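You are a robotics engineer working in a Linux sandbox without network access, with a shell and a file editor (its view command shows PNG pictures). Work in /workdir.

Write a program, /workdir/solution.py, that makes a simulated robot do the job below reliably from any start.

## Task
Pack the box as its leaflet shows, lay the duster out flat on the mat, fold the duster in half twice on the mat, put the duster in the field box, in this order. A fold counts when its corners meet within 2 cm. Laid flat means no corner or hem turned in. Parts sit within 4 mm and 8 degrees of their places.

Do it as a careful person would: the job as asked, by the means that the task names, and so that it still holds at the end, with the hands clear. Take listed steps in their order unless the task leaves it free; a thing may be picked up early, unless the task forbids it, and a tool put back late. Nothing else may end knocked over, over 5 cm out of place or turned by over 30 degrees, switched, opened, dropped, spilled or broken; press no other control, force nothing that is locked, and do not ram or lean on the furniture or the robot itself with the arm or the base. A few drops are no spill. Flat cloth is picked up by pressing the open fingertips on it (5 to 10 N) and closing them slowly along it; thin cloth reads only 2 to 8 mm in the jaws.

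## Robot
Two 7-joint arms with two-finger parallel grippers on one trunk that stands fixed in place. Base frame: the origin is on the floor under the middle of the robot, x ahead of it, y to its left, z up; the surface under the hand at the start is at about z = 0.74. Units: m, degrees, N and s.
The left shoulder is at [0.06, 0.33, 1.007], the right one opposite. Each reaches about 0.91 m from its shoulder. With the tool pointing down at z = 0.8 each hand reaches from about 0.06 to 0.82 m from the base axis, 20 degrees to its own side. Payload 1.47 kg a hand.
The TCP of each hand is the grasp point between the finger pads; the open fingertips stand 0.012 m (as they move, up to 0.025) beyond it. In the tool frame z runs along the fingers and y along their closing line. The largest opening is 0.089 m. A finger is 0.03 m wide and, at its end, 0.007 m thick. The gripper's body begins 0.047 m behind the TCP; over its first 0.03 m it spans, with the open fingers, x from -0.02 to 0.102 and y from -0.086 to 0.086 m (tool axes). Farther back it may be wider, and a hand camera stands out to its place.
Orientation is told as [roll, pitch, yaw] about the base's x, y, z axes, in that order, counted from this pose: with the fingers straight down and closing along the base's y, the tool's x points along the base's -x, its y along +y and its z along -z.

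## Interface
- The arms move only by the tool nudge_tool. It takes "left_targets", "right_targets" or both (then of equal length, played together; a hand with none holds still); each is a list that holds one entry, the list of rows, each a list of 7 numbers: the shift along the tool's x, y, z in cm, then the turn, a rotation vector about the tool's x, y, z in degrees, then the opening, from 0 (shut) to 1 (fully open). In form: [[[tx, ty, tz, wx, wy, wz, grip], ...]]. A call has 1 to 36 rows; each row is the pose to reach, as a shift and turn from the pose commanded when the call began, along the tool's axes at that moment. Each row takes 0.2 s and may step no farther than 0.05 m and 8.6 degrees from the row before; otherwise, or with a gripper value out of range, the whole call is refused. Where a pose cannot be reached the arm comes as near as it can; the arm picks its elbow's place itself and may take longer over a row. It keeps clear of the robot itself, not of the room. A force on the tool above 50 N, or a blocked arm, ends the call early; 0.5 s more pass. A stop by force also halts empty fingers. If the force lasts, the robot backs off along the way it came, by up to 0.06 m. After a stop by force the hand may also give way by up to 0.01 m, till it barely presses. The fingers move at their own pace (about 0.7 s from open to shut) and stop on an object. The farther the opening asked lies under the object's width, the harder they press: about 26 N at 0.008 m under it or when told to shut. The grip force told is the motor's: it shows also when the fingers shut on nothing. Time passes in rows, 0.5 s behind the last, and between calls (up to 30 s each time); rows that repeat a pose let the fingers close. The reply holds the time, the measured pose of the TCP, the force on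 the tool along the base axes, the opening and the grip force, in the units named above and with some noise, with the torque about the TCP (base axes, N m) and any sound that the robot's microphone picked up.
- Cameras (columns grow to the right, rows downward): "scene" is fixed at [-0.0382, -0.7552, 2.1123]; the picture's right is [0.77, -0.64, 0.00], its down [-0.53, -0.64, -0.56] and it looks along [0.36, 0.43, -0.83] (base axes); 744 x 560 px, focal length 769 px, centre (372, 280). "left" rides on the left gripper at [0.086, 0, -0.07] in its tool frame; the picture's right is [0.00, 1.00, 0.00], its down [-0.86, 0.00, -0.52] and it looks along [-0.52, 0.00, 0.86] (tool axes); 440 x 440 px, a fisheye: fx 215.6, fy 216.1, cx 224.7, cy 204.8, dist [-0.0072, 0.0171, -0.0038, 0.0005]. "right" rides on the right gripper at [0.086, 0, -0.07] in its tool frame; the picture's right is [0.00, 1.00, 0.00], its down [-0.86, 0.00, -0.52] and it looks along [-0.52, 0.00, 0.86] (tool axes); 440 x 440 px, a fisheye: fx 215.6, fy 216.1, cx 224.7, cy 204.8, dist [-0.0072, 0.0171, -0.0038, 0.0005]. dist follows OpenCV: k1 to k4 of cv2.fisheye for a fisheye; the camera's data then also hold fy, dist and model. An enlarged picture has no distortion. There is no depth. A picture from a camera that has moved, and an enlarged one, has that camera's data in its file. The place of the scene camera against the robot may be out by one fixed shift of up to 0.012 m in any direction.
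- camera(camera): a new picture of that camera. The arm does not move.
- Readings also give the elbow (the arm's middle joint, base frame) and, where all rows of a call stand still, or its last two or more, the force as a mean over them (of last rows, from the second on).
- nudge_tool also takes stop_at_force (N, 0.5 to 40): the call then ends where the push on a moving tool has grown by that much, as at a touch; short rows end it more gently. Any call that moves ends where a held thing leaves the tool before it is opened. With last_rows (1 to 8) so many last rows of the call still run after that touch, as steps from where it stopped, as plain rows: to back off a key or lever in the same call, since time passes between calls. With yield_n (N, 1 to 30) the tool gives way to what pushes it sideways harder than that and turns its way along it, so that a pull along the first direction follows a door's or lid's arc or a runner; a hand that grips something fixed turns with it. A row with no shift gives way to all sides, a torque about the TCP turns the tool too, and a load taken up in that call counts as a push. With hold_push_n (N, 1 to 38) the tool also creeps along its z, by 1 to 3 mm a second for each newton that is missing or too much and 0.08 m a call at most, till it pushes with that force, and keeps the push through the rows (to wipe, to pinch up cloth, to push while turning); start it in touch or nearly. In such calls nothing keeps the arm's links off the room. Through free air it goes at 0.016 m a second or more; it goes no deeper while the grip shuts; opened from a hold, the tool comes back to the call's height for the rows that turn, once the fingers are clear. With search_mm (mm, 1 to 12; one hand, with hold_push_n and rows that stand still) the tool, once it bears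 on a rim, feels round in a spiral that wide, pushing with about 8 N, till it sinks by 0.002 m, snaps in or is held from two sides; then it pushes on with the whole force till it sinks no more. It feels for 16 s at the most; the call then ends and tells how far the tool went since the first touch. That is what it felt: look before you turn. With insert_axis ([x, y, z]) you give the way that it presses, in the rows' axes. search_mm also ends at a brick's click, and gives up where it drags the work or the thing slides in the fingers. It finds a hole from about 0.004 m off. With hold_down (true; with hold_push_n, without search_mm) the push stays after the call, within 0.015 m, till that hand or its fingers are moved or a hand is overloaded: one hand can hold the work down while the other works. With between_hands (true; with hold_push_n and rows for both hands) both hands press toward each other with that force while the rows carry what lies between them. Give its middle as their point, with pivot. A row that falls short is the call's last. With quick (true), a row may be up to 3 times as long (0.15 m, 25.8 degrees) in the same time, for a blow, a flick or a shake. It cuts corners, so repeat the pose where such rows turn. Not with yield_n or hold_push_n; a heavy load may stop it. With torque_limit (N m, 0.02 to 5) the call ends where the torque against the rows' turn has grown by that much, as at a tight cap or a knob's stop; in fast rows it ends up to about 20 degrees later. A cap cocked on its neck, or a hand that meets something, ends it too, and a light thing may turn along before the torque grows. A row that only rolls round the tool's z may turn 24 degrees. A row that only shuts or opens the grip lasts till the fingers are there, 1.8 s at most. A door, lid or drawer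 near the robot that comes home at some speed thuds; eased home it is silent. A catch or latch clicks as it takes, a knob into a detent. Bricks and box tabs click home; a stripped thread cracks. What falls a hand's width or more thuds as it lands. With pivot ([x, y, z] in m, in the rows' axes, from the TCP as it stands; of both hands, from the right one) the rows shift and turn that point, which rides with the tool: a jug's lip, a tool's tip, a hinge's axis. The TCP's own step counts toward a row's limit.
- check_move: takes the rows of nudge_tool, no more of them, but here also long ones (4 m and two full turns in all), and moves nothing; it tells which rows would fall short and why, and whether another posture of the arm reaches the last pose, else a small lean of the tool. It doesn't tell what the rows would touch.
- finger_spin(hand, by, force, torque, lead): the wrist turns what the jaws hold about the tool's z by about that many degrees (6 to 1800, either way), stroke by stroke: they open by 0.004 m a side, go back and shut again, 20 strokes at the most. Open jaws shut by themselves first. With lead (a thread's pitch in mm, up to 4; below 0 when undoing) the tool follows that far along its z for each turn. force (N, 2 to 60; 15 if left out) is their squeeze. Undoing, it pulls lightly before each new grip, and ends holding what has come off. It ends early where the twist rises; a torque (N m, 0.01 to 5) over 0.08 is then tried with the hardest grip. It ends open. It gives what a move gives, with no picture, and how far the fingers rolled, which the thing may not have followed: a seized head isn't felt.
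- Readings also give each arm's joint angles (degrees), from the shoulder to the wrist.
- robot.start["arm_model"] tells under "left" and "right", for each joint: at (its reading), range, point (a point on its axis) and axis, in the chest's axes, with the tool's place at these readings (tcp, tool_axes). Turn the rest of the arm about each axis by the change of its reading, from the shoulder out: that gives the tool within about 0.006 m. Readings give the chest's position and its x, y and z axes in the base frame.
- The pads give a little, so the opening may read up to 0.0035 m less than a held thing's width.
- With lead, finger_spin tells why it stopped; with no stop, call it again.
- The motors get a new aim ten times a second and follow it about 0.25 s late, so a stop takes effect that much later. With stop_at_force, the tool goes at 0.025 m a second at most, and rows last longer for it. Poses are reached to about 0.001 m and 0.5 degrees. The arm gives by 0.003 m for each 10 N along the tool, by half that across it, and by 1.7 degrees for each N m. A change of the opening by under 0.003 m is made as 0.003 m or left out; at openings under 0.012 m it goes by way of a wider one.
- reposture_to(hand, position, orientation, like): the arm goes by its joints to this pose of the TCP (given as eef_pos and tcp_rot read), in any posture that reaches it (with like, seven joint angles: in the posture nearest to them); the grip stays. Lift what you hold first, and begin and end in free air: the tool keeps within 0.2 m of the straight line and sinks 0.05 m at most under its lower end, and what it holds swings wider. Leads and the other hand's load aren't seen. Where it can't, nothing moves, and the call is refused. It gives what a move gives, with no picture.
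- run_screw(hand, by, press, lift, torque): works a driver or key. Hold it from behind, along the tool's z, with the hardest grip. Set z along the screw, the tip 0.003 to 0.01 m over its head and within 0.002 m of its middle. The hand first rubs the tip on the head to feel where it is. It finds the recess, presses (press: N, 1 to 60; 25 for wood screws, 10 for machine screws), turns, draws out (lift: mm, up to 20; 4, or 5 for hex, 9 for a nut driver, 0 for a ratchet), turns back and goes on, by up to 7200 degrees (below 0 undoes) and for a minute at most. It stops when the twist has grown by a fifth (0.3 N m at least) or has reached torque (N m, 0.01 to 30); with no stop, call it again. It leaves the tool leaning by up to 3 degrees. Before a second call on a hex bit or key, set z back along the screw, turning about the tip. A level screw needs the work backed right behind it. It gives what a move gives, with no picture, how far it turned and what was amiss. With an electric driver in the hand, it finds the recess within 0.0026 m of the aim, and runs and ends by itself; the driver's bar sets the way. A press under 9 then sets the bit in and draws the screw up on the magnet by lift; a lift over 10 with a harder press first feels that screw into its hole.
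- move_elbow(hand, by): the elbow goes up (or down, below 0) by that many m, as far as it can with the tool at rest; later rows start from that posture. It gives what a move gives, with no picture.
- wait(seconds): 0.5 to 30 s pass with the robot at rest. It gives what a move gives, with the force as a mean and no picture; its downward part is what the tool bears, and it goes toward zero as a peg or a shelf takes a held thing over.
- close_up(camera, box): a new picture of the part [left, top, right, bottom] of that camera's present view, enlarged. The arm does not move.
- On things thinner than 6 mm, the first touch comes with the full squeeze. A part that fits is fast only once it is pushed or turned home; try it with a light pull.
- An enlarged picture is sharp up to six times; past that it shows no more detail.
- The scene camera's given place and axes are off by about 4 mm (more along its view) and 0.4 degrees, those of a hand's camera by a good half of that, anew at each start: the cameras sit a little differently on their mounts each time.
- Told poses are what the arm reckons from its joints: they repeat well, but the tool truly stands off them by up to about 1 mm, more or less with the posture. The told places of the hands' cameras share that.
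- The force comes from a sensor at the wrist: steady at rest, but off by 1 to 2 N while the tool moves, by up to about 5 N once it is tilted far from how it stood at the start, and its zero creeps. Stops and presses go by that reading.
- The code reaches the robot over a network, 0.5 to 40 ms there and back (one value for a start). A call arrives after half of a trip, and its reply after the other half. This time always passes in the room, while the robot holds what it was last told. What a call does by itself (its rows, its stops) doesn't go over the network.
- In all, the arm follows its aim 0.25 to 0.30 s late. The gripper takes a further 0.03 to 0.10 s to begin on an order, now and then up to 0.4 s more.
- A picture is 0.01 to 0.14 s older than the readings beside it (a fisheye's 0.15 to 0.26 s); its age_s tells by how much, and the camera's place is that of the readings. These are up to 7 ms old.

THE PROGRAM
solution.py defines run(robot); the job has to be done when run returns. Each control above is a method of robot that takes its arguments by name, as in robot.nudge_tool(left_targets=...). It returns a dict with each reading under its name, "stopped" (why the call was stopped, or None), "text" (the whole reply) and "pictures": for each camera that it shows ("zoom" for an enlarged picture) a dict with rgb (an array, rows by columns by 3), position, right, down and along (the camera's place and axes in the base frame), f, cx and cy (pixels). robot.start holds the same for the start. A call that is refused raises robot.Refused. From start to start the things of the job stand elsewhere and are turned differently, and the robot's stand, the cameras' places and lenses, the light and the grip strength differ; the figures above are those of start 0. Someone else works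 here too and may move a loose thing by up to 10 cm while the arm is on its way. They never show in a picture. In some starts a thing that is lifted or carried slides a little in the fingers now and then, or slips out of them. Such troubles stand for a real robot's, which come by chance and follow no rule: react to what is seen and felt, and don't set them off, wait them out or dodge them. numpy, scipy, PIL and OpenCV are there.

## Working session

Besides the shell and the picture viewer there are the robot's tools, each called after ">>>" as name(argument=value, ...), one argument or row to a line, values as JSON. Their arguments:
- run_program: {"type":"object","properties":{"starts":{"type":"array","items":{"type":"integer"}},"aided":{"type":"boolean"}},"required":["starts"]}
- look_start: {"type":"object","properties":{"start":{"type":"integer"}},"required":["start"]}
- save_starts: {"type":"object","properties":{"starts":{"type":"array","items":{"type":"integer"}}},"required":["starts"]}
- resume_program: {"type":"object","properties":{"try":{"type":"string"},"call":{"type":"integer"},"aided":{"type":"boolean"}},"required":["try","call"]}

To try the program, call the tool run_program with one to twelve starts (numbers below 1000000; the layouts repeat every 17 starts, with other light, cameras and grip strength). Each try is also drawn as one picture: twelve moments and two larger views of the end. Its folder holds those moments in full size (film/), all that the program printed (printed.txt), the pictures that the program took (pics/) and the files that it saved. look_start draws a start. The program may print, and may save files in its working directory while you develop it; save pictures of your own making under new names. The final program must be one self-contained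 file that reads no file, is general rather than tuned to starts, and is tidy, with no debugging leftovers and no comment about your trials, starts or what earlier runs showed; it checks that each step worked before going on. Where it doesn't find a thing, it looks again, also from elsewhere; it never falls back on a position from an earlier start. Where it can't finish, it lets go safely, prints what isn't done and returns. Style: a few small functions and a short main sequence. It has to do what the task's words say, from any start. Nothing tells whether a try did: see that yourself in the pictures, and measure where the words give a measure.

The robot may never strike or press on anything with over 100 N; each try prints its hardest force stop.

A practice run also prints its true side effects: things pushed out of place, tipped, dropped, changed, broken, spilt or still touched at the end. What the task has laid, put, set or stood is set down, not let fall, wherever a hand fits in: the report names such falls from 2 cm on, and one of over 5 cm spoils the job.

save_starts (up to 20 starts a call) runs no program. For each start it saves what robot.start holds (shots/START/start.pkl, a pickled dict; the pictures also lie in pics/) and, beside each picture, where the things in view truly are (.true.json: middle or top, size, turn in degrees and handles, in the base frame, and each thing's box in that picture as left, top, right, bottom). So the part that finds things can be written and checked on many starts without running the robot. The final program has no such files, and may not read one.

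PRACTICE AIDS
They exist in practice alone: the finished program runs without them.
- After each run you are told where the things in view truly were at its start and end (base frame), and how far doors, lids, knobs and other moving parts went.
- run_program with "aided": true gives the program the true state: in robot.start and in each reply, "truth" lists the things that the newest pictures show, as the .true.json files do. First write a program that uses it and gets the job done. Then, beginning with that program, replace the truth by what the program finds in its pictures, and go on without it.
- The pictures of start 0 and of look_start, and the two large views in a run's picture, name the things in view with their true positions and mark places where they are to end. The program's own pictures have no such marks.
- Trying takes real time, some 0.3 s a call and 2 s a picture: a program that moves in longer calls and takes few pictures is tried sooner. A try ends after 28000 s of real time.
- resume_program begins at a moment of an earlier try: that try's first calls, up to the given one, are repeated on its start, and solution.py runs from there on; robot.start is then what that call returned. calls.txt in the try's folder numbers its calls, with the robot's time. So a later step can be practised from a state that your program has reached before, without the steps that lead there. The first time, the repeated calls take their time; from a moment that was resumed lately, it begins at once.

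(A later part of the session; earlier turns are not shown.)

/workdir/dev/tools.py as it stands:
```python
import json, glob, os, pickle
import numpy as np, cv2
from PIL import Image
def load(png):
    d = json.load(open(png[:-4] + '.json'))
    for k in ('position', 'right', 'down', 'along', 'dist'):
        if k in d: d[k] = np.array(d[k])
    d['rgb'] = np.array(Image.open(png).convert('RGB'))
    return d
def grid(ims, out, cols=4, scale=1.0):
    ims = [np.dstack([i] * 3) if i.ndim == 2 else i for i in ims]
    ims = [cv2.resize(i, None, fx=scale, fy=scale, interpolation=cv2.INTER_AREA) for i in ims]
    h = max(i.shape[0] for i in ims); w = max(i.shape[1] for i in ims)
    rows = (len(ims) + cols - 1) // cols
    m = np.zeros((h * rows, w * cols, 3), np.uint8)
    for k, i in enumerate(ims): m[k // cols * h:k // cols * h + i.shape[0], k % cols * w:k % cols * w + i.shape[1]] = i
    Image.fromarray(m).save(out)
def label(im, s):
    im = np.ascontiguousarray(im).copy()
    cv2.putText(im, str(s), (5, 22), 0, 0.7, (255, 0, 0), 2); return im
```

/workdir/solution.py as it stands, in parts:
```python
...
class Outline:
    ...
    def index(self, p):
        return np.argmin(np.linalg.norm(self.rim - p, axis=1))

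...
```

```bash
cd /workdir; for s in 91 92 93 96 99 100 101 103; do echo == $s; grep -E "SETBACK|^widths|MEASURE" runs/093_start$s/log.txt | cut -c1-120 | tail -n +3; done; cat dev/pk2.py
```

```text
== 91
widths {'left': 0.0037}
widths {'right': 0.0025}
widths {'right': 0.0043}
widths {'left': 0.0028}
widths {'right': 0.0019}
widths {'left': 0.0025}
widths {'right': 0.0025}
widths {'left': 0.0025, 'right': 0.0025}
MEASURE [0.53  0.033] [0.41 0.31] 88.9 stray 0.005
widths {'left': 0.0028, 'right': 0.0028}
MEASURE [0.456 0.016] [0.414 0.154] 12.2 stray 0.0027
SETBACK [0. 0.] spare [7.6 3.2]
widths {'left': 0.004, 'right': 0.0037}
widths {'left': 0.0037, 'right': 0.0031}
MEASURE [0.457 0.011] [0.214 0.158] 11.3 stray 0.0043
SETBACK [0.    0.012] spare [1.4 2.8]
MEASURE [0.458 0.011] [0.214 0.158] 11.3 stray 0.0041
SETBACK [0.    0.011] spare [1.3 2.6]
widths {'right': 0.004}
widths 0.0025
== 92
widths {'left': 0.0035}
widths {'right': 0.0024}
widths {'left': 0.0032, 'right': 0.0019}
MEASURE [0.542 0.051] [0.408 0.308] 85.3 stray 0.0069
widths {'left': 0.0027, 'right': 0.0027}
MEASURE [0.456 0.016] [0.413 0.153] 12.2 stray 0.0044
SETBACK [0. 0.] spare [7.1 3.3]
widths {'left': 0.0043, 'right': 0.0032}
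widths {'left': 0.0035, 'right': 0.0019}
MEASURE [0.46  0.024] [0.212 0.165] 20.1 stray 0.0139
SETBACK [0.02  0.005] spare [ 2.2 -6. ]
widths {'left': 0.0067}
== 93
widths {'left': 0.0043}
widths {'right': 0.0028}
widths {'right': 0.0025}
widths {'left': 0.0025, 'right': 0.0019}
MEASURE [0.533 0.104] [0.415 0.314] -88.3 stray 0.0059
widths {'left': 0.0028, 'right': 0.0028}
MEASURE [0.457 0.013] [0.418 0.157] 11.7 stray 0.0047
SETBACK [0.004 0.   ] spare [8.5 3.3]
widths {'left': 0.0019, 'right': 0.004}
widths {'left': 0.0019, 'right': 0.0037}
MEASURE [0.46  0.006] [0.213 0.159] 10.8 stray 0.0045
SETBACK [0.012 0.   ] spare [3.8 3.7]
MEASURE [ 0.467 -0.003] [0.212 0.162] 5.5 stray 0.0068
SETBACK [0. 0.] spare [5.  0.5]
MEASURE [ 0.467 -0.003] [0.212 0.162] 5.4 stray 0.0069
SETBACK [0. 0.] spare [4.9 0.6]
widths {'right': 0.0059}
widths 0.0031
== 96
widths {'left': 0.0108}
widths {'right': 0.0032}
widths {'left': 0.002}
widths {'right': 0.0029}
widths {'left': 0.0032, 'right': 0.0023}
MEASURE [0.527 0.037] [0.406 0.308] 89.9 stray 0.0062
widths {'left': 0.0032, 'right': 0.0032}
MEASURE [0.46  0.013] [0.41  0.154] 12.0 stray 0.0039
SETBACK [0. 0.] spare [8.  2.6]
widths {'left': 0.0052, 'right': 0.004}
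widths {'left': 0.0052, 'right': 0.0032}
MEASURE [0.464 0.011] [0.208 0.159] 10.7 stray 0.0061
SETBACK [0.    0.009] spare [5.1 0.5]
MEASURE [0.464 0.011] [0.208 0.159] 10.5 stray 0.0062
SETBACK [0.   0.01] spare [5.1 0.5]
widths {'right': 0.0112}
MEASURE [0.468 0.012] [0.207 0.159] 10.6 stray 0.0039
SETBACK [0.   0.01] spare [6.4 0.7]
widths {'right': 0.0036}
widths 0.0036
== 99
widths {'left': 0.002}
widths {'right': 0.0032}
widths {'left': 0.002, 'right': 0.0028}
MEASURE [0.48  0.044] [0.411 0.31 ] 0.1 stray 0.004
widths {'left': 0.0024, 'right': 0.0024}
MEASURE [0.458 0.016] [0.413 0.156] 12.7 stray 0.0035
SETBACK [0. 0.] spare [9.6 2. ]
widths {'left': 0.0052, 'right': 0.0032}
widths {'left': 0.0048, 'right': 0.0024}
MEASURE [0.463 0.008] [0.21  0.161] 11.4 stray 0.005
SETBACK [0.019 0.   ] spare [4.8 1.4]
MEASURE [0.468 0.011] [0.208 0.163] 7.3 stray 0.0095
SETBACK [0.    0.004] spare [ 6.6 -1.5]
widths {'right': 0.0088}
widths {'left': 0.0032}
widths {'right': 0.0076}
== 100
widths {'left': 0.0024}
widths {'right': 0.0036}
widths {'right': 0.0024}
widths {'left': 0.002, 'right': 0.0024}
MEASURE [0.534 0.025] [0.413 0.313] 89.3 stray 0.0054
widths {'left': 0.0027, 'right': 0.0027}
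MEASURE [0.458 0.013] [0.42  0.157] 12.1 stray 0.0057
SETBACK [0. 0.] spare [5.4 2.6]
widths {'left': 0.0032, 'right': 0.0015}
MEASURE [0.462 0.016] [0.391 0.157] 12.7 stray 0.0053
SETBACK [0. 0.] spare [34.1  2.4]
widths {'left': 0.0044}
widths {'right': 0.0032}
widths {'left': 0.0032}
widths {'right': 0.0027}
widths {'right': 0.0071}
== 101
widths {'left': 0.0035}
widths {'right': 0.0035}
widths {'right': 0.0024}
widths {'left': 0.0027, 'right': 0.0027}
MEASURE [0.527 0.029] [0.412 0.313] 88.3 stray 0.0041
widths {'left': 0.0024, 'right': 0.0027}
MEASURE [0.457 0.013] [0.415 0.156] 11.5 stray 0.0048
SETBACK [0. 0.] spare [9.3 2.7]
widths {'left': 0.0032, 'right': 0.0041}
widths {'left': 0.0027, 'right': 0.0032}
MEASURE [0.456 0.013] [0.213 0.165] 12.2 stray 0.0077
SETBACK [0. 0.] spare [ 2.3 -2.6]
MEASURE [0.457 0.013] [0.212 0.165] 12.1 stray 0.0077
SETBACK [0. 0.] spare [ 2.8 -2.7]
widths {'right': 0.0105}
MEASURE [0.456 0.014] [0.211 0.165] 11.5 stray 0.0091
SETBACK [0.   0.01] spare [ 3.9 -2.3]
== 103
widths {'left': 0.0022}
widths {'right': 0.0029}
widths {'left': 0.0025, 'right': 0.0029}
MEASURE [0.541 0.023] [0.411 0.312] -89.6 stray 0.0063
widths {'left': 0.0032, 'right': 0.0029}
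MEASURE [0.455 0.015] [0.416 0.156] 12.2 stray 0.0042
SETBACK [0. 0.] spare [6.4 3.1]
widths {'left': 0.0032, 'right': 0.0025}
widths {'left': 0.0032, 'right': 0.0022}
MEASURE [0.454 0.015] [0.211 0.16 ] 13.6 stray 0.0032
SETBACK [0.013 0.   ] spare [5.2 1.1]
MEASURE [0.456 0.014] [0.21  0.164] 11.4 stray 0.0081
SETBACK [0. 0.] spare [ 6.5 -2. ]
widths {'right': 0.0043}
widths {'left': 0.0}
widths {'left': 0.0025}
widths {'right': 0.0068}
widths {'left': 0.0072}
widths {'right': 0.0022}
widths {'right': 0.0022}
import sys,pickle,glob
sys.path.insert(0,'/workdir/dev')
exec(open('/workdir/dev/core.py').read()); exec(open('/workdir/dev/see.py').read())
from tools import *
run=sys.argv[1]; ims=[]
for s in sys.argv[2].split(','):
    K=[k for k in pickle.load(open(f'/workdir/runs/{run}_start{s}/data.pkl','rb')) if k['name']=='measure']
    for k in [K[int(i)] for i in sys.argv[4].split(',')]:
        T=[t for t in k['things'] if t['name']=='duster'][0]
        C=np.array(T['own_corners']); c=np.array(T['centre'][:2]); h=0.23 if T['lies_open']>0.4 else 0.135
        plan=Plan(c,(h,h),TABLE+0.008,h/250)
        im=sample(k['pic'],plan.points).astype(np.float32)
        m=im[...,0][im[...,0]>im[...,2]*1.5]; lo,hi=np.percentile(m,[1,99.9]); g=np.clip((im[...,0]-lo*0.7)/(hi-lo*0.7),0,1)*255
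        im=np.ascontiguousarray(np.dstack([g]*3).astype(np.uint8))
        for p in C[np.argsort(C[:,2])]:
            o=np.array(k['pic']['position']); q=o+(p-o)*(TABLE+0.008-o[2])/(p[2]-o[2])
            cv2.circle(im,tuple(int(v) for v in ((q[:2]-plan.origin)/plan.res)[::-1]),3,(255,0,0) if p[2]==C[:,2].max() else (0,0,255),-1)
        ims.append(label(np.ascontiguousarray(im[::-1,::-1]),f'{s} {k["time"]:.0f}'))
grid(ims,'/workdir/tmp/m.png',int(sys.argv[5]),float(sys.argv[3]))
```

```bash
cd /workdir; cat > dev/st2.py <<'E'
import sys,glob,ast,re,numpy as np
for run in sys.argv[1:]:
  for d in sorted(glob.glob(f'/workdir/runs/{run}_start*'),key=lambda d:int(d.split('start')[-1])):
    order=None; row=''; top=None; n=0
    for l in open(d+'/log.txt'):
        if l.startswith('TOUCH') and order: row+=' z%s'%l.split()[1]
        if l.startswith("widths {'left'") and 'right' in l and order and n<2: row+=' w%s'%(re.findall(r'0\.0*(\d+)',l.replace('0.01','0.1')),); n+=1
        if l.startswith("SETBACK") and order and n==2: row+=' '+l[8:].split('spare')[0].strip(); n+=1
        if not l.startswith('TRACE'): continue
        name=l.split()[1]; C=np.array(ast.literal_eval(l[l.index('[['):l.index(' hands')]))
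        if name=='flat':
            if row: print(d.split('/')[-1][:3],d.split('start')[-1],row); row=''
            top=set(np.argsort(C[:,1])[:2]); order=None; n=0; continue
        if name=='strip' and top:
            key=lambda up,plus:[i for i in range(4) if (i in top)==up and (C[i,0]>0)==plus][0]
            try: order=[key(True,False),key(False,False),key(False,True),key(True,True)]
            except: continue
            S=C[order]; row+=f' dv {S[0,1]-S[1,1]:3d} {S[3,1]-S[2,1]:3d} |'; continue
        if order is None: continue
        S=C[order]; R=S-[*S[1,:2],0]
        if name in('lifted','hang2'): row+=f' {name[0]} z{S[[0,3],2].tolist()} v{(S[[0,3],1]-S[[1,2],1]).tolist()}'
        if name=='down': row+=f' BO{R[0,:2].tolist()} TI{R[2,:2].tolist()} TO{R[3,:2].tolist()}'
    if row: print(d.split('/')[-1][:3],d.split('start')[-1],row)
E
python3 dev/st2.py 086 087 088 089 090 092 093 | sed "s/'//g"; for r in 088_start35 089_start52 090_start65 092_start78; do grep -h -E "'left', 1, -0|for tip in|legs = \(0.1[67]" runs/$r/solution.py | cut -c1-170; done
```

```text
088 35  dv  -4  -3 | z0.7636 w[4, 23] l z[33, 38] v[-9, -8] h z[28, 26] v[8, 17] w[4, 2] BO[-4, 0] TI[2, -3] TO[10, 22]
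088 36  dv  -3  -5 | z0.7633 w[2, 41] l z[25, 42] v[-3, -4] h z[29, 41] v[0, 5] w[2, 27] BO[-11, -2] TI[-1, -8] TO[-6, -1]
088 41  dv  -1  -2 | z0.7635 w[53, 23] l z[32, 50] v[-12, -8] h z[30, 54] v[-5, -3] w[42, 23] BO[-7, -4] TI[4, -8] TO[-10, -7]
088 42  dv  -4  -2 | z0.7638 w[4, 36] l z[25, 72] v[-3, -28] h z[27, 48] v[0, -3] w[4, 4] BO[-5, -4] TI[2, -9] TO[-11, -12]
088 43  dv   3   0 | z0.7635 w[41, 43] l z[25, 42] v[-5, -17] h z[28, 44] v[-4, -15] w[41, 43] BO[-8, -6] TI[5, -6] TO[-12, -12]
088 49  dv  -5   1 | z0.7635 w[19, 32] l z[28, 26] v[2, 11] h z[28, 26] v[9, 19] w[19, 29] BO[-3, 9] TI[11, -4] TO[9, 15]
088 50  dv  -1   1 | z0.7637 w[35, 4] l z[35, 35] v[-2, 1] h z[30, 30] v[6, 15] w[2, 2] BO[-18, -2] TI[0, -12] TO[-3, 5]
089 52  dv  -1   1 | z0.7638 w[43, 32] l z[32, 37] v[-10, -5] h z[24, 29] v[9, 15] w[43, 23] BO[-7, 12] TI[2, 15] TO[3, 27]
089 53  dv  -1   4 | z0.7638 w[44, 32] l z[28, 51] v[-4, -8] h z[27, 34] v[8, 20] w[44, 2] BO[-8, 1] TI[-1, -10] TO[-5, 15]
089 54  dv  -2   1 | z0.7645 w[48, 28] l z[32, 36] v[-15, -8] h z[34, 35] v[-6, 3] w[48, 28] BO[-12, -5] TI[1, -9] TO[-6, -4]
089 55  dv -18  -7 | z0.7647 w[48, 31] l z[24, 35] v[-14, -11] h z[23, 37] v[-6, 1] w[48, 19] BO[16, -12] TI[11, -22] TO[13, -20]
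089 58  dv  -1  -3 | z0.7641 w[29, 21] l z[24, 28] v[3, 4] h z[30, 29] v[8, 17] w[25, 21] BO[-3, 1] TI[2, -8] TO[5, 10]
089 59  dv -15   0 | z0.7634 w[4, 32] l z[27, 27] v[-17, 9] h z[26, 25] v[-12, 14] w[36, 24] BO[13, -11] TI[18, -9] TO[21, 6]
089 60  dv  -8  31 | z0.7636 w[48, 22] l z[22, 24] v[-6, 39] h z[27, 26] v[-5, 42] w[41, 22] BO[-20, -15] TI[-24, -39] TO[-9, 7]
089 61  dv   0   2 | z0.7638 w[65, 24] l z[42, 41] v[-5, -12] h z[40, 44] v[0, -9] w[43, 24] BO[-11, -6] TI[6, 38] TO[-10, 36]
089 64  dv   1  -2 | z0.7636 w[36, 36] l z[32, 62] v[5, -21] h z[30, 38] v[12, 10] w[36, 2] BO[-8, 5] TI[4, 3] TO[-1, 14]
090 65  dv  -2  -7 | z0.7639 w[2, 27] l z[22, 27] v[20, -2] h z[25, 30] v[21, -1] w[2, 27] BO[-7, 21] TI[2, 14] TO[2, 16] [0.009 0.   ] [0.012 0.   ]
090 66  dv   6 -20 | z0.7632 w[53, 42] l z[33, 42] v[6, -33] h z[37, 47] v[9, -35] w[49, 42] BO[-28, 11] TI[-21, 16] TO[-18, -21] [0.    0.006] [0. 0.]
090 67  dv   0  -3 | z0.7641 w[2, 4] l z[34, 28] v[-2, -1] h z[31, 30] v[12, 0] w[2, 24] BO[-18, 12] TI[0, 7] TO[-3, 6] [0.009 0.   ] [0.014 0.   ]
090 70  dv  -1   1 | z0.7635 w[45, 19] l z[40, 35] v[-3, -14] h z[44, 31] v[0, -5] w[45, 19] BO[-20, -3] TI[0, 1] TO[1, 4] [0. 0.] [0.011 0.   ]
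090 71  dv  -4  -2 | z0.7635 w[53, 28] l z[34, 32] v[-27, -31] h z[26, 34] v[-33, -51] w[53, 24] BO[-24, -29] TI[-6, -1] TO[-24, -47] [0.    0.011] [0. 0.]
090 72  dv  -3  -3 | z0.7633 w[45, 19] l z[27, 28] v[0, -5] h z[28, 29] v[9, 0] w[45, 19] BO[-6, 7] TI[0, 2] TO[3, 4] [0. 0.] [0.01 0.  ]
090 74  dv  -5 -13 | z0.7636 w[2, 44] l z[30, 34] v[-2, -2] h z[31, 27] v[7, 8] w[2, 27] BO[-18, -3] TI[-22, -6] TO[-9, 6] [0.01  0.004] [0.014 0.   ]
090 77  dv  -4  -1 | z0.7637 w[44, 28] l z[27, 31] v[6, -4] h z[26, 28] v[15, 5] w[44, 28] BO[-4, 12] TI[2, 4] TO[3, 7] [0. 0.] [0.007 0.   ]
092 78  dv  -3   0 | z0.7636 w[46, 34] l z[27, 39] v[-10, -3] h z[22, 27] v[4, 26] w[42, 27] BO[-4, 5] TI[-2, -10] TO[3, 17] [0.022 0.004]
092 81  dv  -2   1 | z0.7637 w[38, 1]
092 82  dv  -2   0 | z0.7637 w[5, 29] l z[38, 42] v[-4, -7] h z[31, 31] v[9, 15] w[47, 25] BO[-5, 6] TI[1, -4] TO[-2, 12] [0.012 0.004]
092 83  dv  -3  -1 | z0.7632 w[72, 8] l z[28, 35] v[-37, -30] h z[35, 44] v[-52, -37] w[46, 8] BO[-23, -38] TI[8, -4] TO[-21, -43] [0.    0.019]
092 84  dv  -4   7 | z0.7638 w[43, 16]
092 85  dv  -1  -2 | z0.7636 w[46, 3] l z[37, 37] v[-4, -4] h z[31, 30] v[7, 16] w[46, 27] BO[-35, 6] TI[2, -9] TO[3, 8] [0.015 0.   ]
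092 86  dv  -1  -1 | z0.7638 w[44, 31] l z[28, 44] v[-3, -9] h z[27, 31] v[5, 8] w[44, 31] BO[-9, 2] TI[0, -6] TO[-1, 2] [0.011 0.   ]
092 87  dv  -4  -3 | z0.764 w[4, 67] l z[25, 39] v[-8, -2] h z[29, 41] v[-7, 1] w[4, 4] BO[-8, -7] TI[2, -9] TO[-9, -11] [0. 0.]
092 88  dv  -1  -3 | z0.763 w[4, 36] l z[36, 37] v[-15, -4] h z[30, 28] v[3, 16] w[44, 2] BO[-7, 3] TI[4, -7] TO[4, 8] [0.012 0.   ]
092 89  dv  -1  -4 | z0.7636 w[47, 36] l z[32, 31] v[-4, 2] h z[32, 28] v[1, 12] w[44, 21] BO[-9, 0] TI[4, -1] TO[5, 12] [0.012 0.   ]
092 90  dv  -2   5 | z0.7636 w[32, 43] l z[25, 33] v[8, 13] h z[29, 32] v[10, 23] w[24, 29] BO[-7, 12] TI[2, -4] TO[-2, 15] [0.01 0.  ]
093 91  dv  -3  -3 | z0.7626 w[4, 37] l z[23, 65] v[-9, -13] h z[28, 48] v[-8, 0] w[37, 31] BO[-9, -6] TI[3, -11] TO[-17, -16] [0.    0.012]
093 92  dv   1   2 | z0.7637 w[43, 32] l z[28, 23] v[-7, -10] h z[34, 23] v[-5, -4] w[35, 19] BO[-4, -6] TI[29, 33] TO[13, 31] [0.02  0.005]
093 93  dv   2   3 | z0.7648 w[19, 4] l z[27, 32] v[6, 11] h z[30, 33] v[10, 20] w[19, 37] BO[-10, 9] TI[0, -7] TO[-8, 8] [0.012 0.   ]
093 96  dv  -1   0 | z0.7635 w[52, 4] l z[32, 40] v[-23, -13] h z[22, 42] v[1, -7] w[52, 32] BO[-5, 0] TI[3, -6] TO[-17, -12] [0.    0.009]
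093 99  dv   0   0 | z0.7638 w[52, 32] l z[25, 29] v[0, 8] h z[25, 30] v[11, 21] w[48, 24] BO[-6, 3] TI[1, -9] TO[2, 14] [0.019 0.   ]
093 100  dv  -2  -1 | z0.7632 w[32, 15]
093 101  dv  -2  -2 | z0.7636 w[32, 41] l z[28, 50] v[-6, -11] h z[29, 38] v[-4, 3] w[27, 32] BO[-8, -6] TI[5, -22] TO[-3, -23] [0. 0.]
093 103  dv  -3  -2 | z0.764 w[32, 25] l z[39, 41] v[-22, -7] h z[31, 31] v[-6, 11] w[32, 22] BO[-8, -2] TI[3, -9] TO[5, 3] [0.013 0.   ]
                for h, side, beyond in (('left', 1, -0.045), ('right', 0, 0.004))}
        for tip in (22, 30):
        legs = (0.17, 0.205, 10), (0.095, 0.16, 25), (0.025, 0.1, 30), (-0.055, 0.025, 25), (-0.09, 0.018, 22)
                for h, side, beyond, lead in (('left', 1, -0.045, 0.005), ('right', 0, 0.004, 0.003))}
        for tip in (22, 30):
        legs = (0.17, 0.205, 10), (0.095, 0.16, 25), (0.025, 0.1, 30), (-0.055, 0.025, 25), (-0.09, 0.018, 22)
                for h, side, beyond, lead in (('left', 1, -0.045, 0.0035), ('right', 0, 0.004, 0.003))}
        for tip in (22, 30):
        legs = (0.17, 0.205, 10), (0.095, 0.16, 25), (0.025, 0.1, 30), (-0.055, 0.025, 25), (-0.09, 0.018, 22)
                for h, side, beyond, lead in (('left', 1, -0.045, 0.0035), ('right', 0, 0.004, 0.003))}
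        for tip in (22, 30):
        legs = (0.17, 0.205, 10), (0.095, 0.16, 25), (0.025, 0.1, 30), (-0.055, 0.025, 25), (-0.09, 0.018, 22)
```

```bash
cd /workdir; for s in 94 95 98 104; do echo == $s; grep -E "REPORT|HOLD|THIRD|^hang|stretched" runs/093_start$s/log.txt | cut -c1-130; done; for s in 92 99 103 100; do echo == $s; awk '/TROUBLE the edges/{f=1} f' runs/093_start$s/log.txt | grep -E "REPORT|HOLD|THIRD|^hang|stretched|TROUBLE|widths" | cut -c1-130; done; sed -n 255,275p dev/cloth.py
```

```text
== 94
REPORT None 8 s share 0.188 off 113 bias 88 gaps [4, 233, 133, 352] true [35, 236, 123, 394] 0.22 0.803
hang 0.4200000000000004
hang 0.5200000000000005
stretched 0.46 0.474
THIRD 0.287 [np.float64(0.331), np.float64(0.035)]
stretched 0.262 0.254
REPORT unfurled 115 s share 0.929 off 33 bias -4 gaps [27, 12, 37, 7] true [19, 2, 30, 0] 0.94 0.768
HOLD 0.027 ({'left': 3.1020212857237084, 'right': 3.1020212857237084}, 0.38, 1)
REPORT redrawn 142 s share 0.969 off 15 bias -26 gaps [21, 4, 1, 8] true [27, -1, 0, -2] 0.98 0.754
REPORT ironed 166 s share 0.98 off 14 bias -26 gaps [20, 1, 0, 1] true [24, 2, 3, -1] 1.0 0.751
HOLD 0.011 ({'left': 90.61983965305308, 'right': -89.38016034694692}, 0.38, 1)
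REPORT redrawn 195 s share 0.917 off 31 bias 48 gaps [15, 42, 24, 5] true [21, 36, 27, 0] 0.93 0.76
HOLD 0.05 ({'left': 102.70373363488557, 'right': -77.29626636511443}, 0.38, 1)
REPORT redrawn 226 s share 0.961 off 32 bias -47 gaps [44, 8, 2, 11] true [39, 3, -2, -3] 0.97 0.76
REPORT ironed 248 s share 0.99 off 5 bias -12 gaps [7, 1, 1, 5] true [-2, 3, 0, -2] 1.0 0.75
HOLD 0.016 ({'left': 97.76480489000318, 'right': -82.23519510999682}, 0.38, 1)
REPORT redrawn 280 s share 0.951 off 23 bias 19 gaps [19, 33, 6, 4] true [10, 32, -1, 2] 0.97 0.757
== 95
REPORT None 9 s share 0.187 off 119 bias -28 gaps [341, 276, 115, 4] true [344, 329, 126, 79] 0.2 0.8
hang 0.3500000000000003
hang 0.4360000000000004
hang 0.4360000000000004
hang 0.39400000000000035
stretched 0.334 0.403
THIRD 0.261 []
stretched 0.235 0.275
REPORT unfurled 176 s share 0.601 off 120 bias -19 gaps [107, 0, 145, 58] true [119, 8, 188, 43] 0.6 0.776
HOLD 0.074 ({'left': 72.43036500933422, 'right': 72.43036500933422}, 0.29, 1)
REPORT redrawn 206 s share 0.881 off 47 bias -23 gaps [12, 52, 20, 28] true [8, 55, 28, 21] 0.88 0.763
HOLD 0.057 ({'left': 5.2792773522195375, 'right': 5.2792773522195375}, 0.29, -1)
REPORT redrawn 232 s share 1.001 off 21 bias -29 gaps [4, 10, 29, 10] true [-2, -3, 37, 1] 0.99 0.754
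REPORT ironed 253 s share 0.997 off 21 bias -32 gaps [1, 8, 30, 5] true [2, 2, 36, 1] 1.0 0.752
HOLD 0.022 ({'left': -93.71670361664053, 'right': 86.28329638335947}, 0.29, -1)
REPORT redrawn 282 s share 0.959 off 27 bias 51 gaps [39, 6, 4, 24] true [45, -3, 10, 24] 0.95 0.757
== 98
REPORT None 9 s share 0.19 off 155 bias -79 gaps [223, 256, 2, 203] true [231, 244, 23, 245] 0.2 0.8
hang 0.3160000000000003
hang 0.4740000000000004
stretched 0.414 0.391
THIRD 0.235 []
stretched 0.207 0.237
REPORT unfurled 112 s share 0.537 off 117 bias -28 gaps [144, 21, 112, 42] true [231, 18, 128, 53] 0.54 0.785
hang 0.38000000000000034
hang 0.4740000000000004
stretched 0.414 0.454
THIRD 0.373 []
stretched 0.345 0.35
REPORT unfurled 209 s share 0.745 off 76 bias 26 gaps [103, 9, 67, 5] true [115, -2, 68, -4] 0.74 0.769
HOLD 0.02 ({'left': 84.14457146083306, 'right': 84.14457146083306}, 0.38, 1)
REPORT redrawn 241 s share 0.949 off 21 bias 26 gaps [19, 29, 26, 10] true [12, 15, 30, 19] 0.93 0.767
REPORT ironed 262 s share 0.991 off 14 bias 25 gaps [2, 10, 20, 1] true [-4, 0, 27, -2] 0.97 0.759
HOLD 0.034 ({'left': 91.00650275965221, 'right': 91.00650275965221}, 0.29, 1)
REPORT redrawn 290 s share 0.968 off 15 bias 30 gaps [18, 3, 1, 18] true [11, 3, -2, 19] 0.95 0.762
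== 104
REPORT None 8 s share 0.197 off 129 bias 28 gaps [306, 325, 19, 39] true [336, 397, 31, 27] 0.2 0.819
hang 0.3340000000000003
hang 0.5220000000000005
stretched 0.462 0.443
THIRD 0.335 []
stretched 0.31 0.355
REPORT unfurled 103 s share 0.418 off 149 bias 44 gaps [280, 48, 47, 19] true [307, 37, 46, 22] 0.42 0.769
hang 0.37600000000000033
hang 0.4640000000000004
hang 0.4800000000000004
stretched 0.42 0.422
THIRD 0.38 []
stretched 0.358 0.39
REPORT unfurled 236 s share 0.434 off 155 bias 44 gaps [169, 65, 89, 11] true [159, 80, 150, 22] 0.44 0.767
hang 0.39600000000000035
hang 0.4800000000000004
stretched 0.42 0.399
REPORT failed 310 s share 0.243 off 125 bias 6 gaps [310, 229, 99, 22] true [295, 274, 145, 91] 0.24 0.788
== 92
TROUBLE the edges of the fold do not meet
REPORT None 252 s share 0.275 off 155 bias -11 gaps [2, 234, 104, 277] true [143, 224, 323, 349] 0.29 0.758
widths {'left': 0.0067}
hang 0.2240000000000002
TROUBLE the place is out of reach
REPORT failed 290 s share 0.145 off 106 bias -19 gaps [19, 129, 291, 339] true [35, 185, 399, 435] 0.16 0.808
TROUBLE the duster does not lie flat
TROUBLE the duster does not lie flat
== 99
TROUBLE the edges of the fold do not meet
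REPORT None 264 s share 0.267 off 155 bias -3 gaps [260, 204, 155, 3] true [358, 198, 352, 192] 0.27 0.757
widths {'right': 0.0088}
hang 0.22
widths {'left': 0.0032}
hang 0.22
widths {'right': 0.0076}
hang 0.2340000000000002
TROUBLE the place is out of reach
REPORT failed 346 s share 0.147 off 109 bias -21 gaps [11, 130, 298, 350] true [115, 190, 284, 351] 0.15 0.801
TROUBLE the duster does not lie flat
TROUBLE the duster does not lie flat
== 103
TROUBLE the edges of the fold do not meet
REPORT None 249 s share 0.273 off 155 bias -3 gaps [240, 4, 276, 101] true [387, -1, 490, 293] 0.27 0.758
widths {'right': 0.0043}
hang 0.2300000000000002
widths {'left': 0.0}
widths {'left': 0.0025}
hang 0.2200000000000002
widths {'right': 0.0068}
hang 0.2340000000000002
widths {'left': 0.0072}
hang 0.40000000000000036
widths {'right': 0.0022}
stretched 0.34 0.388
THIRD 0.375 []
widths {'right': 0.0022}
stretched 0.344 0.382
REPORT unfurled 402 s share 0.548 off 149 bias -19 gaps [97, 10, 188, 22] true [95, 5, 282, 21] 0.54 0.776
TROUBLE the duster does not lie flat
TROUBLE the duster does not lie flat
== 100
TROUBLE the edges of the fold do not meet
REPORT None 249 s share 0.481 off 155 bias 4 gaps [17, 156, 3, 154] true [152, 150, 150, 148] 0.48 0.76
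widths {'left': 0.0044}
hang 0.37800000000000034
widths {'right': 0.0032}
hang 0.40000000000000036
widths {'left': 0.0032}
hang 0.5120000000000005
widths {'right': 0.0027}
stretched 0.452 0.465
THIRD 0.376 [np.float64(0.017), np.float64(0.044)]
widths {'right': 0.0071}
stretched 0.352 0.328
REPORT unfurled 373 s share 0.832 off 90 bias 40 gaps [82, 13, 34, 2] true [81, 8, 44, -1] 0.81 0.779
TROUBLE the duster does not lie flat
TROUBLE the duster does not lie flat
        choices = [c for c in choices if self.in_reach(c[1], c[2].at(0))]
        if not choices:
            raise Trouble('the duster lies out of reach')
        _, hand, nip = min(choices, key=lambda c: c[0])
        show('heap', draw(outline, [nip.point]))  # debug
        self.arms.move({OTHER[hand]: [self.parked(OTHER[hand])]}, quick=True)
        if self.pinch({hand: nip}, 8):
            raise Trouble('the pinch does not take')
        return hand

    def trail(self, holder):
        """Hangs the duster from one hand, draws its lowest tip out on the mat and takes that with the other hand."""
        arms, picker, s = self.arms, OTHER[holder], SIDE[holder]
        top = np.array([0.46, self.mat[1] - 0.06 * s, 1.29])
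        watch = pose([0.45, self.mat[1] - 0.36 * s, 1.04], 180 - 90 * s, (0, 28 * s), 1)
        self.carry({holder: [reaching(holder, (arms.pos(holder) + top) / 2, arms.now(holder)[3]), reaching(holder, top, 180)],
                    picker: [watch]}, [holder])
        length = self.hang_length(holder)
        note('hang', length)  # debug
        a = [0.46, top[1], min(top[2], LOW + length + 0.03)]
        b = [0.46, self.mat[1] + (0.25 if s > 0 else -0.23), max(LOW + length - 0.15, 0.8)]
```

```bash
cd /workdir; cat > dev/st3.py <<'E'
import sys,glob,ast,re,numpy as np
R=[];I=[];U=[]
for run in sys.argv[1:]:
  for d in sorted(glob.glob(f'/workdir/runs/{run}_start*')):
    prev=None;hold=None;hs=[];st=[];th=None
    for l in open(d+'/log.txt'):
        if l.startswith('HOLD'):
            m=re.match(r"HOLD (\S+) \(\{'left': (\S+), 'right': (\S+)\}, (\S+), (\S+)\)",l.replace('np.float64(','').replace('),',',').replace(')}','}')); hold=[float(x) for x in m.groups()]
        if l.startswith('hang '): hs.append(round(float(l.split()[1]),2))
        if l.startswith('stretched'): st.append(l.split()[1:])
        if l.startswith('THIRD'): th=l.replace('np.float64','').split(None,1)[1].strip()
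        if l.startswith('REPORT'):
            w=l.split(); share=float(w[5]); g=ast.literal_eval(l[l.index('gaps ')+5:l.index(' true')]); t=ast.literal_eval(l[l.index('true ')+5:l.rindex(']')+1]); b=int(w[9])
            cur=(share,g,t,b)
            if w[1]=='redrawn': R.append((hold[3],hold[4],abs(hold[1]-hold[2])>90,hold[0],prev[0],share,t,b,d[-11:]))
            if w[1]=='ironed': I.append((prev[2],t,g,share,b))
            if w[1]=='unfurled': U.append((share,hs,st,th,d[-11:]))
            prev=cur;hs=[];st=[]
for r in sorted(R,key=lambda r:r[:4]): print(*r)
print()
for u in sorted(U): print(*u)
E
python3 dev/st3.py 088 089 090 092 093 | sed "s/'//g; s/_start/_/" > tmp/st3.txt; wc -l tmp/st3.txt; awk 'NF==0{exit} {print}' tmp/st3.txt | cut -c1-80; grep -h PACKED -B1 runs/088_start3[56]/log.txt | cut -c1-40
```

```text
169 tmp/st3.txt
0.29 -1.0 False 0.008 1.007 1.019 [7, -4, -1, 1] 14 088_35
0.29 -1.0 False 0.011 1.001 0.981 [-1, 0, 8, 22] -21 090_72
0.29 -1.0 False 0.023 0.927 0.982 [-1, 1, 10, 1] -28 090_65
0.29 -1.0 False 0.024 0.827 1.001 [-2, 30, 12, 21] -28 090_74
0.29 -1.0 False 0.034 0.992 1.01 [0, 23, 9, -2] -26 090_74
0.29 -1.0 False 0.038 1.01 1.025 [1, -2, 3, 18] 10 092_78
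0.29 -1.0 False 0.041 0.79 0.999 [-3, 6, 23, 0] -29 090_66
0.29 -1.0 False 0.054 0.855 0.962 [8, 8, 7, -1] -26 090_69
0.29 -1.0 False 0.057 0.881 1.001 [-2, -3, 37, 1] -29 093_95
0.29 -1.0 False 0.06 0.799 0.914 [4, -1, 43, -2] -20 090_71
0.29 -1.0 False 0.083 0.845 0.868 [80, 20, 121, 14] -33 090_75
0.29 -1.0 False 0.088 0.747 0.874 [79, -1, 90, -2] 16 090_67
0.29 -1.0 True 0.008 1.019 1.015 [-2, -1, 5, -5] -8 090_74
0.29 -1.0 True 0.021 0.988 0.967 [7, 6, 3, 9] -19 090_69
0.29 -1.0 True 0.022 0.997 0.959 [45, -3, 10, 24] 51 093_95
0.29 -1.0 True 0.026 0.985 0.969 [15, -2, 2, 4] 8 090_69
0.29 1.0 False 0.012 1.005 1.011 [-4, -2, 6, 2] -23 090_72
0.29 1.0 False 0.012 0.762 0.998 [12, 8, -2, -3] 8 092_82
0.29 1.0 False 0.013 1.019 0.997 [3, 25, 20, 0] -27 090_66
0.29 1.0 False 0.017 0.917 1.002 [6, -2, -3, 5] 14 93_103
0.29 1.0 False 0.018 0.914 0.972 [2, 26, 4, 7] -25 090_71
0.29 1.0 False 0.018 0.927 0.964 [6, -4, 4, 6] 12 093_96
0.29 1.0 False 0.019 0.969 0.976 [2, 9, 7, 0] -25 090_69
0.29 1.0 False 0.019 0.882 0.985 [4, 1, -1, 7] 16 093_91
0.29 1.0 False 0.02 0.887 1.005 [9, 6, -2, 6] 18 092_83
0.29 1.0 False 0.021 0.919 0.991 [13, 6, 0, 2] 18 088_41
0.29 1.0 False 0.021 0.919 1.007 [7, -2, 6, 9] 17 089_58
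0.29 1.0 False 0.023 0.901 1.001 [10, 0, -4, 16] 29 088_35
0.29 1.0 False 0.023 0.922 0.979 [17, 23, 3, 40] 41 092_78
0.29 1.0 False 0.023 0.911 0.994 [10, 2, -3, 0] 9 93_100
0.29 1.0 False 0.023 0.651 1.007 [6, -1, -2, -5] 15 93_101
0.29 1.0 False 0.024 0.917 0.998 [2, 16, -3, 8] -5 088_43
0.29 1.0 False 0.026 0.824 0.965 [20, 1, 4, 22] 30 093_93
0.29 1.0 False 0.033 0.903 0.979 [2, 20, 3, 4] 13 092_81
0.29 1.0 False 0.034 0.991 0.968 [11, 3, -2, 19] 30 093_98
0.29 1.0 False 0.04 0.86 0.94 [28, -4, 15, -2] 24 093_92
0.29 1.0 False 0.049 0.782 1.033 [18, 3, -4, 12] 18 092_84
0.29 1.0 False 0.074 0.601 0.881 [8, 55, 28, 21] -23 093_95
0.29 1.0 True 0.009 1.013 1.0 [18, -4, -4, 24] 31 090_71
0.29 1.0 True 0.011 1.021 0.992 [12, 5, -2, 1] 4 090_71
0.29 1.0 True 0.015 1.022 0.987 [9, 10, 4, 1] -4 090_66
0.29 1.0 True 0.027 1.005 1.001 [23, -1, 0, 16] 25 090_66
0.29 1.0 True 0.042 1.008 0.971 [17, 1, -2, 23] 32 090_74
0.38 -1.0 False 0.005 1.011 1.017 [-4, 3, 4, -4] 7 092_90
0.38 -1.0 False 0.006 0.992 1.009 [-1, -2, -2, 7] -14 090_73
0.38 -1.0 False 0.014 0.971 0.971 [-2, 8, 5, 25] -4 089_57
0.38 -1.0 False 0.015 0.999 0.989 [-2, 8, 20, 4] 38 088_40
0.38 -1.0 False 0.024 0.921 0.982 [-2, 6, 12, 0] 20 092_85
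0.38 -1.0 False 0.025 1.006 0.999 [0, 4, 27, 4] 39 089_62
0.38 -1.0 False 0.032 1.007 1.022 [2, 10, 17, -2] 26 088_47
0.38 -1.0 False 0.048 0.989 0.983 [33, 1, 2, 61] -49 090_75
0.38 -1.0 True 0.007 1.027 0.943 [-1, 4, 49, -2] 62 088_47
0.38 -1.0 True 0.008 1.003 1.01 [3, -5, -4, 2] -9 092_79
0.38 -1.0 True 0.009 1.012 0.961 [-4, -1, 20, 3] 11 089_59
0.38 -1.0 True 0.016 1.005 1.013 [10, -5, -3, 2] -15 088_40
0.38 -1.0 True 0.019 0.991 0.971 [41, -5, -3, 6] -22 089_62
0.38 -1.0 True 0.023 0.994 0.995 [19, -2, -1, -3] -14 090_73
0.38 -1.0 True 0.025 1.01 1.005 [-5, 3, 22, 1] 24 092_79
0.38 -1.0 True 0.041 1.02 1.018 [12, 0, 1, 13] -20 088_47
0.38 -1.0 True 0.045 0.783 0.987 [11, -4, 9, 1] -5 089_59
0.38 -1.0 True 0.072 0.987 0.972 [0, 3, 46, 4] 46 090_73
0.38 1.0 False 0.007 0.99 1.008 [-5, 7, 2, -3] 16 092_90
0.38 1.0 False 0.009 1.023 1.013 [13, 3, -1, 5] -8 088_47
0.38 1.0 False 0.009 1.042 1.027 [8, 12, 8, -2] 15 088_49
0.38 1.0 False 0.011 0.796 0.991 [39, 8, 3, -3] -10 092_88
0.38 1.0 False 0.012 0.867 1.022 [-4, 14, 2, -1] 15 088_47
0.38 1.0 False 0.012 1.008 0.985 [24, -3, -2, 6] -35 090_73
0.38 1.0 False 0.013 0.812 1.02 [0, 12, 22, -3] 23 088_49
0.38 1.0 False 0.014 0.996 0.991 [-2, 12, 10, -1] 25 092_79
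0.38 1.0 False 0.015 0.756 0.98 [-3, 4, -2, -3] 12 093_99
0.38 1.0 False 0.016 0.822 1.0 [2, 12, -3, 0] 25 089_53
0.38 1.0 False 0.016 0.811 0.921 [46, 23, 10, 0] 12 092_85
0.38 1.0 False 0.018 0.811 1.018 [-2, 15, 11, -3] 21 089_56
0.38 1.0 False 0.018 0.814 0.984 [13, 15, -3, 5] 11 089_61
0.38 1.0 False 0.02 0.745 0.949 [12, 15, 30, 19] 26 093_98
0.38 1.0 False 0.021 0.856 1.003 [0, 12, 0, -3] 6 089_52
0.38 1.0 False 0.023 0.772 0.994 [5, -2, 2, 1] 9 089_64
0.38 1.0 False 0.024 0.844 0.977 [34, 4, -2, 5] -24 092_89
0.38 1.0 False 0.025 0.623 0.958 [5, 36, 4, 3] 33 088_39
0.38 1.0 False 0.026 0.739 0.958 [-1, 17, 11, -2] 22 092_79
0.38 1.0 False 0.027 0.929 0.969 [27, -1, 0, -2] -26 093_94
0.38 1.0 False 0.031 0.874 0.839 [115, -2, 29, 11] 65 089_59
0.38 1.0 False 0.032 0.836 0.989 [1, 8, -5, -5] 14 088_40
0.38 1.0 False 0.033 0.801 1.025 [2, 12, -3, 6] 1 088_50
0.38 1.0 False 0.033 0.84 0.944 [18, 17, 4, 6] 0 089_57
0.38 1.0 False 0.034 1.006 0.968 [16, 4, 10, -3] 6 089_62
0.38 1.0 False 0.036 0.691 0.891 [30, 50, 12, 0] 14 089_54
0.38 1.0 False 0.039 0.874 1.001 [15, -3, 1, 1] -20 090_67
0.38 1.0 False 0.047 0.891 0.89 [27, 68, 11, 1] 27 089_54
0.38 1.0 False 0.059 0.839 0.783 [142, 1, 55, 11] 60 089_59
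0.38 1.0 False 0.06 0.868 0.995 [34, 0, 2, 1] -18 090_75
0.38 1.0 False 0.064 1.006 0.998 [31, -2, -1, -1] -30 090_73
0.38 1.0 True 0.007 1.018 0.992 [-1, 20, 10, -1] 26 089_54
0.38 1.0 True 0.007 1.006 0.977 [-1, 7, 31, 1] 35 092_89
0.38 1.0 True 0.011 0.98 0.917 [21, 36, 27, 0] 48 093_94
0.38 1.0 True 0.016 0.99 0.951 [10, 32, -1, 2] 19 093_94
0.38 1.0 True 0.019 0.999 0.957 [11, 54, 36, -2] 54 090_75
0.38 1.0 True 0.05 0.917 0.961 [39, 3, -2, -3] -47 093_94
0.38 1.0 True 0.052 0.89 0.993 [31, 2, 1, 0] -31 089_54
0.38 1.0 True 0.054 0.964 0.975 [38, 17, 1, 39] -35 090_75
SEATED cell checker 0.99 ('true-est', [2
PACKED 118.9
--
SEATED cell checker 0.97 ('true-est', [0
PACKED 366.0
```

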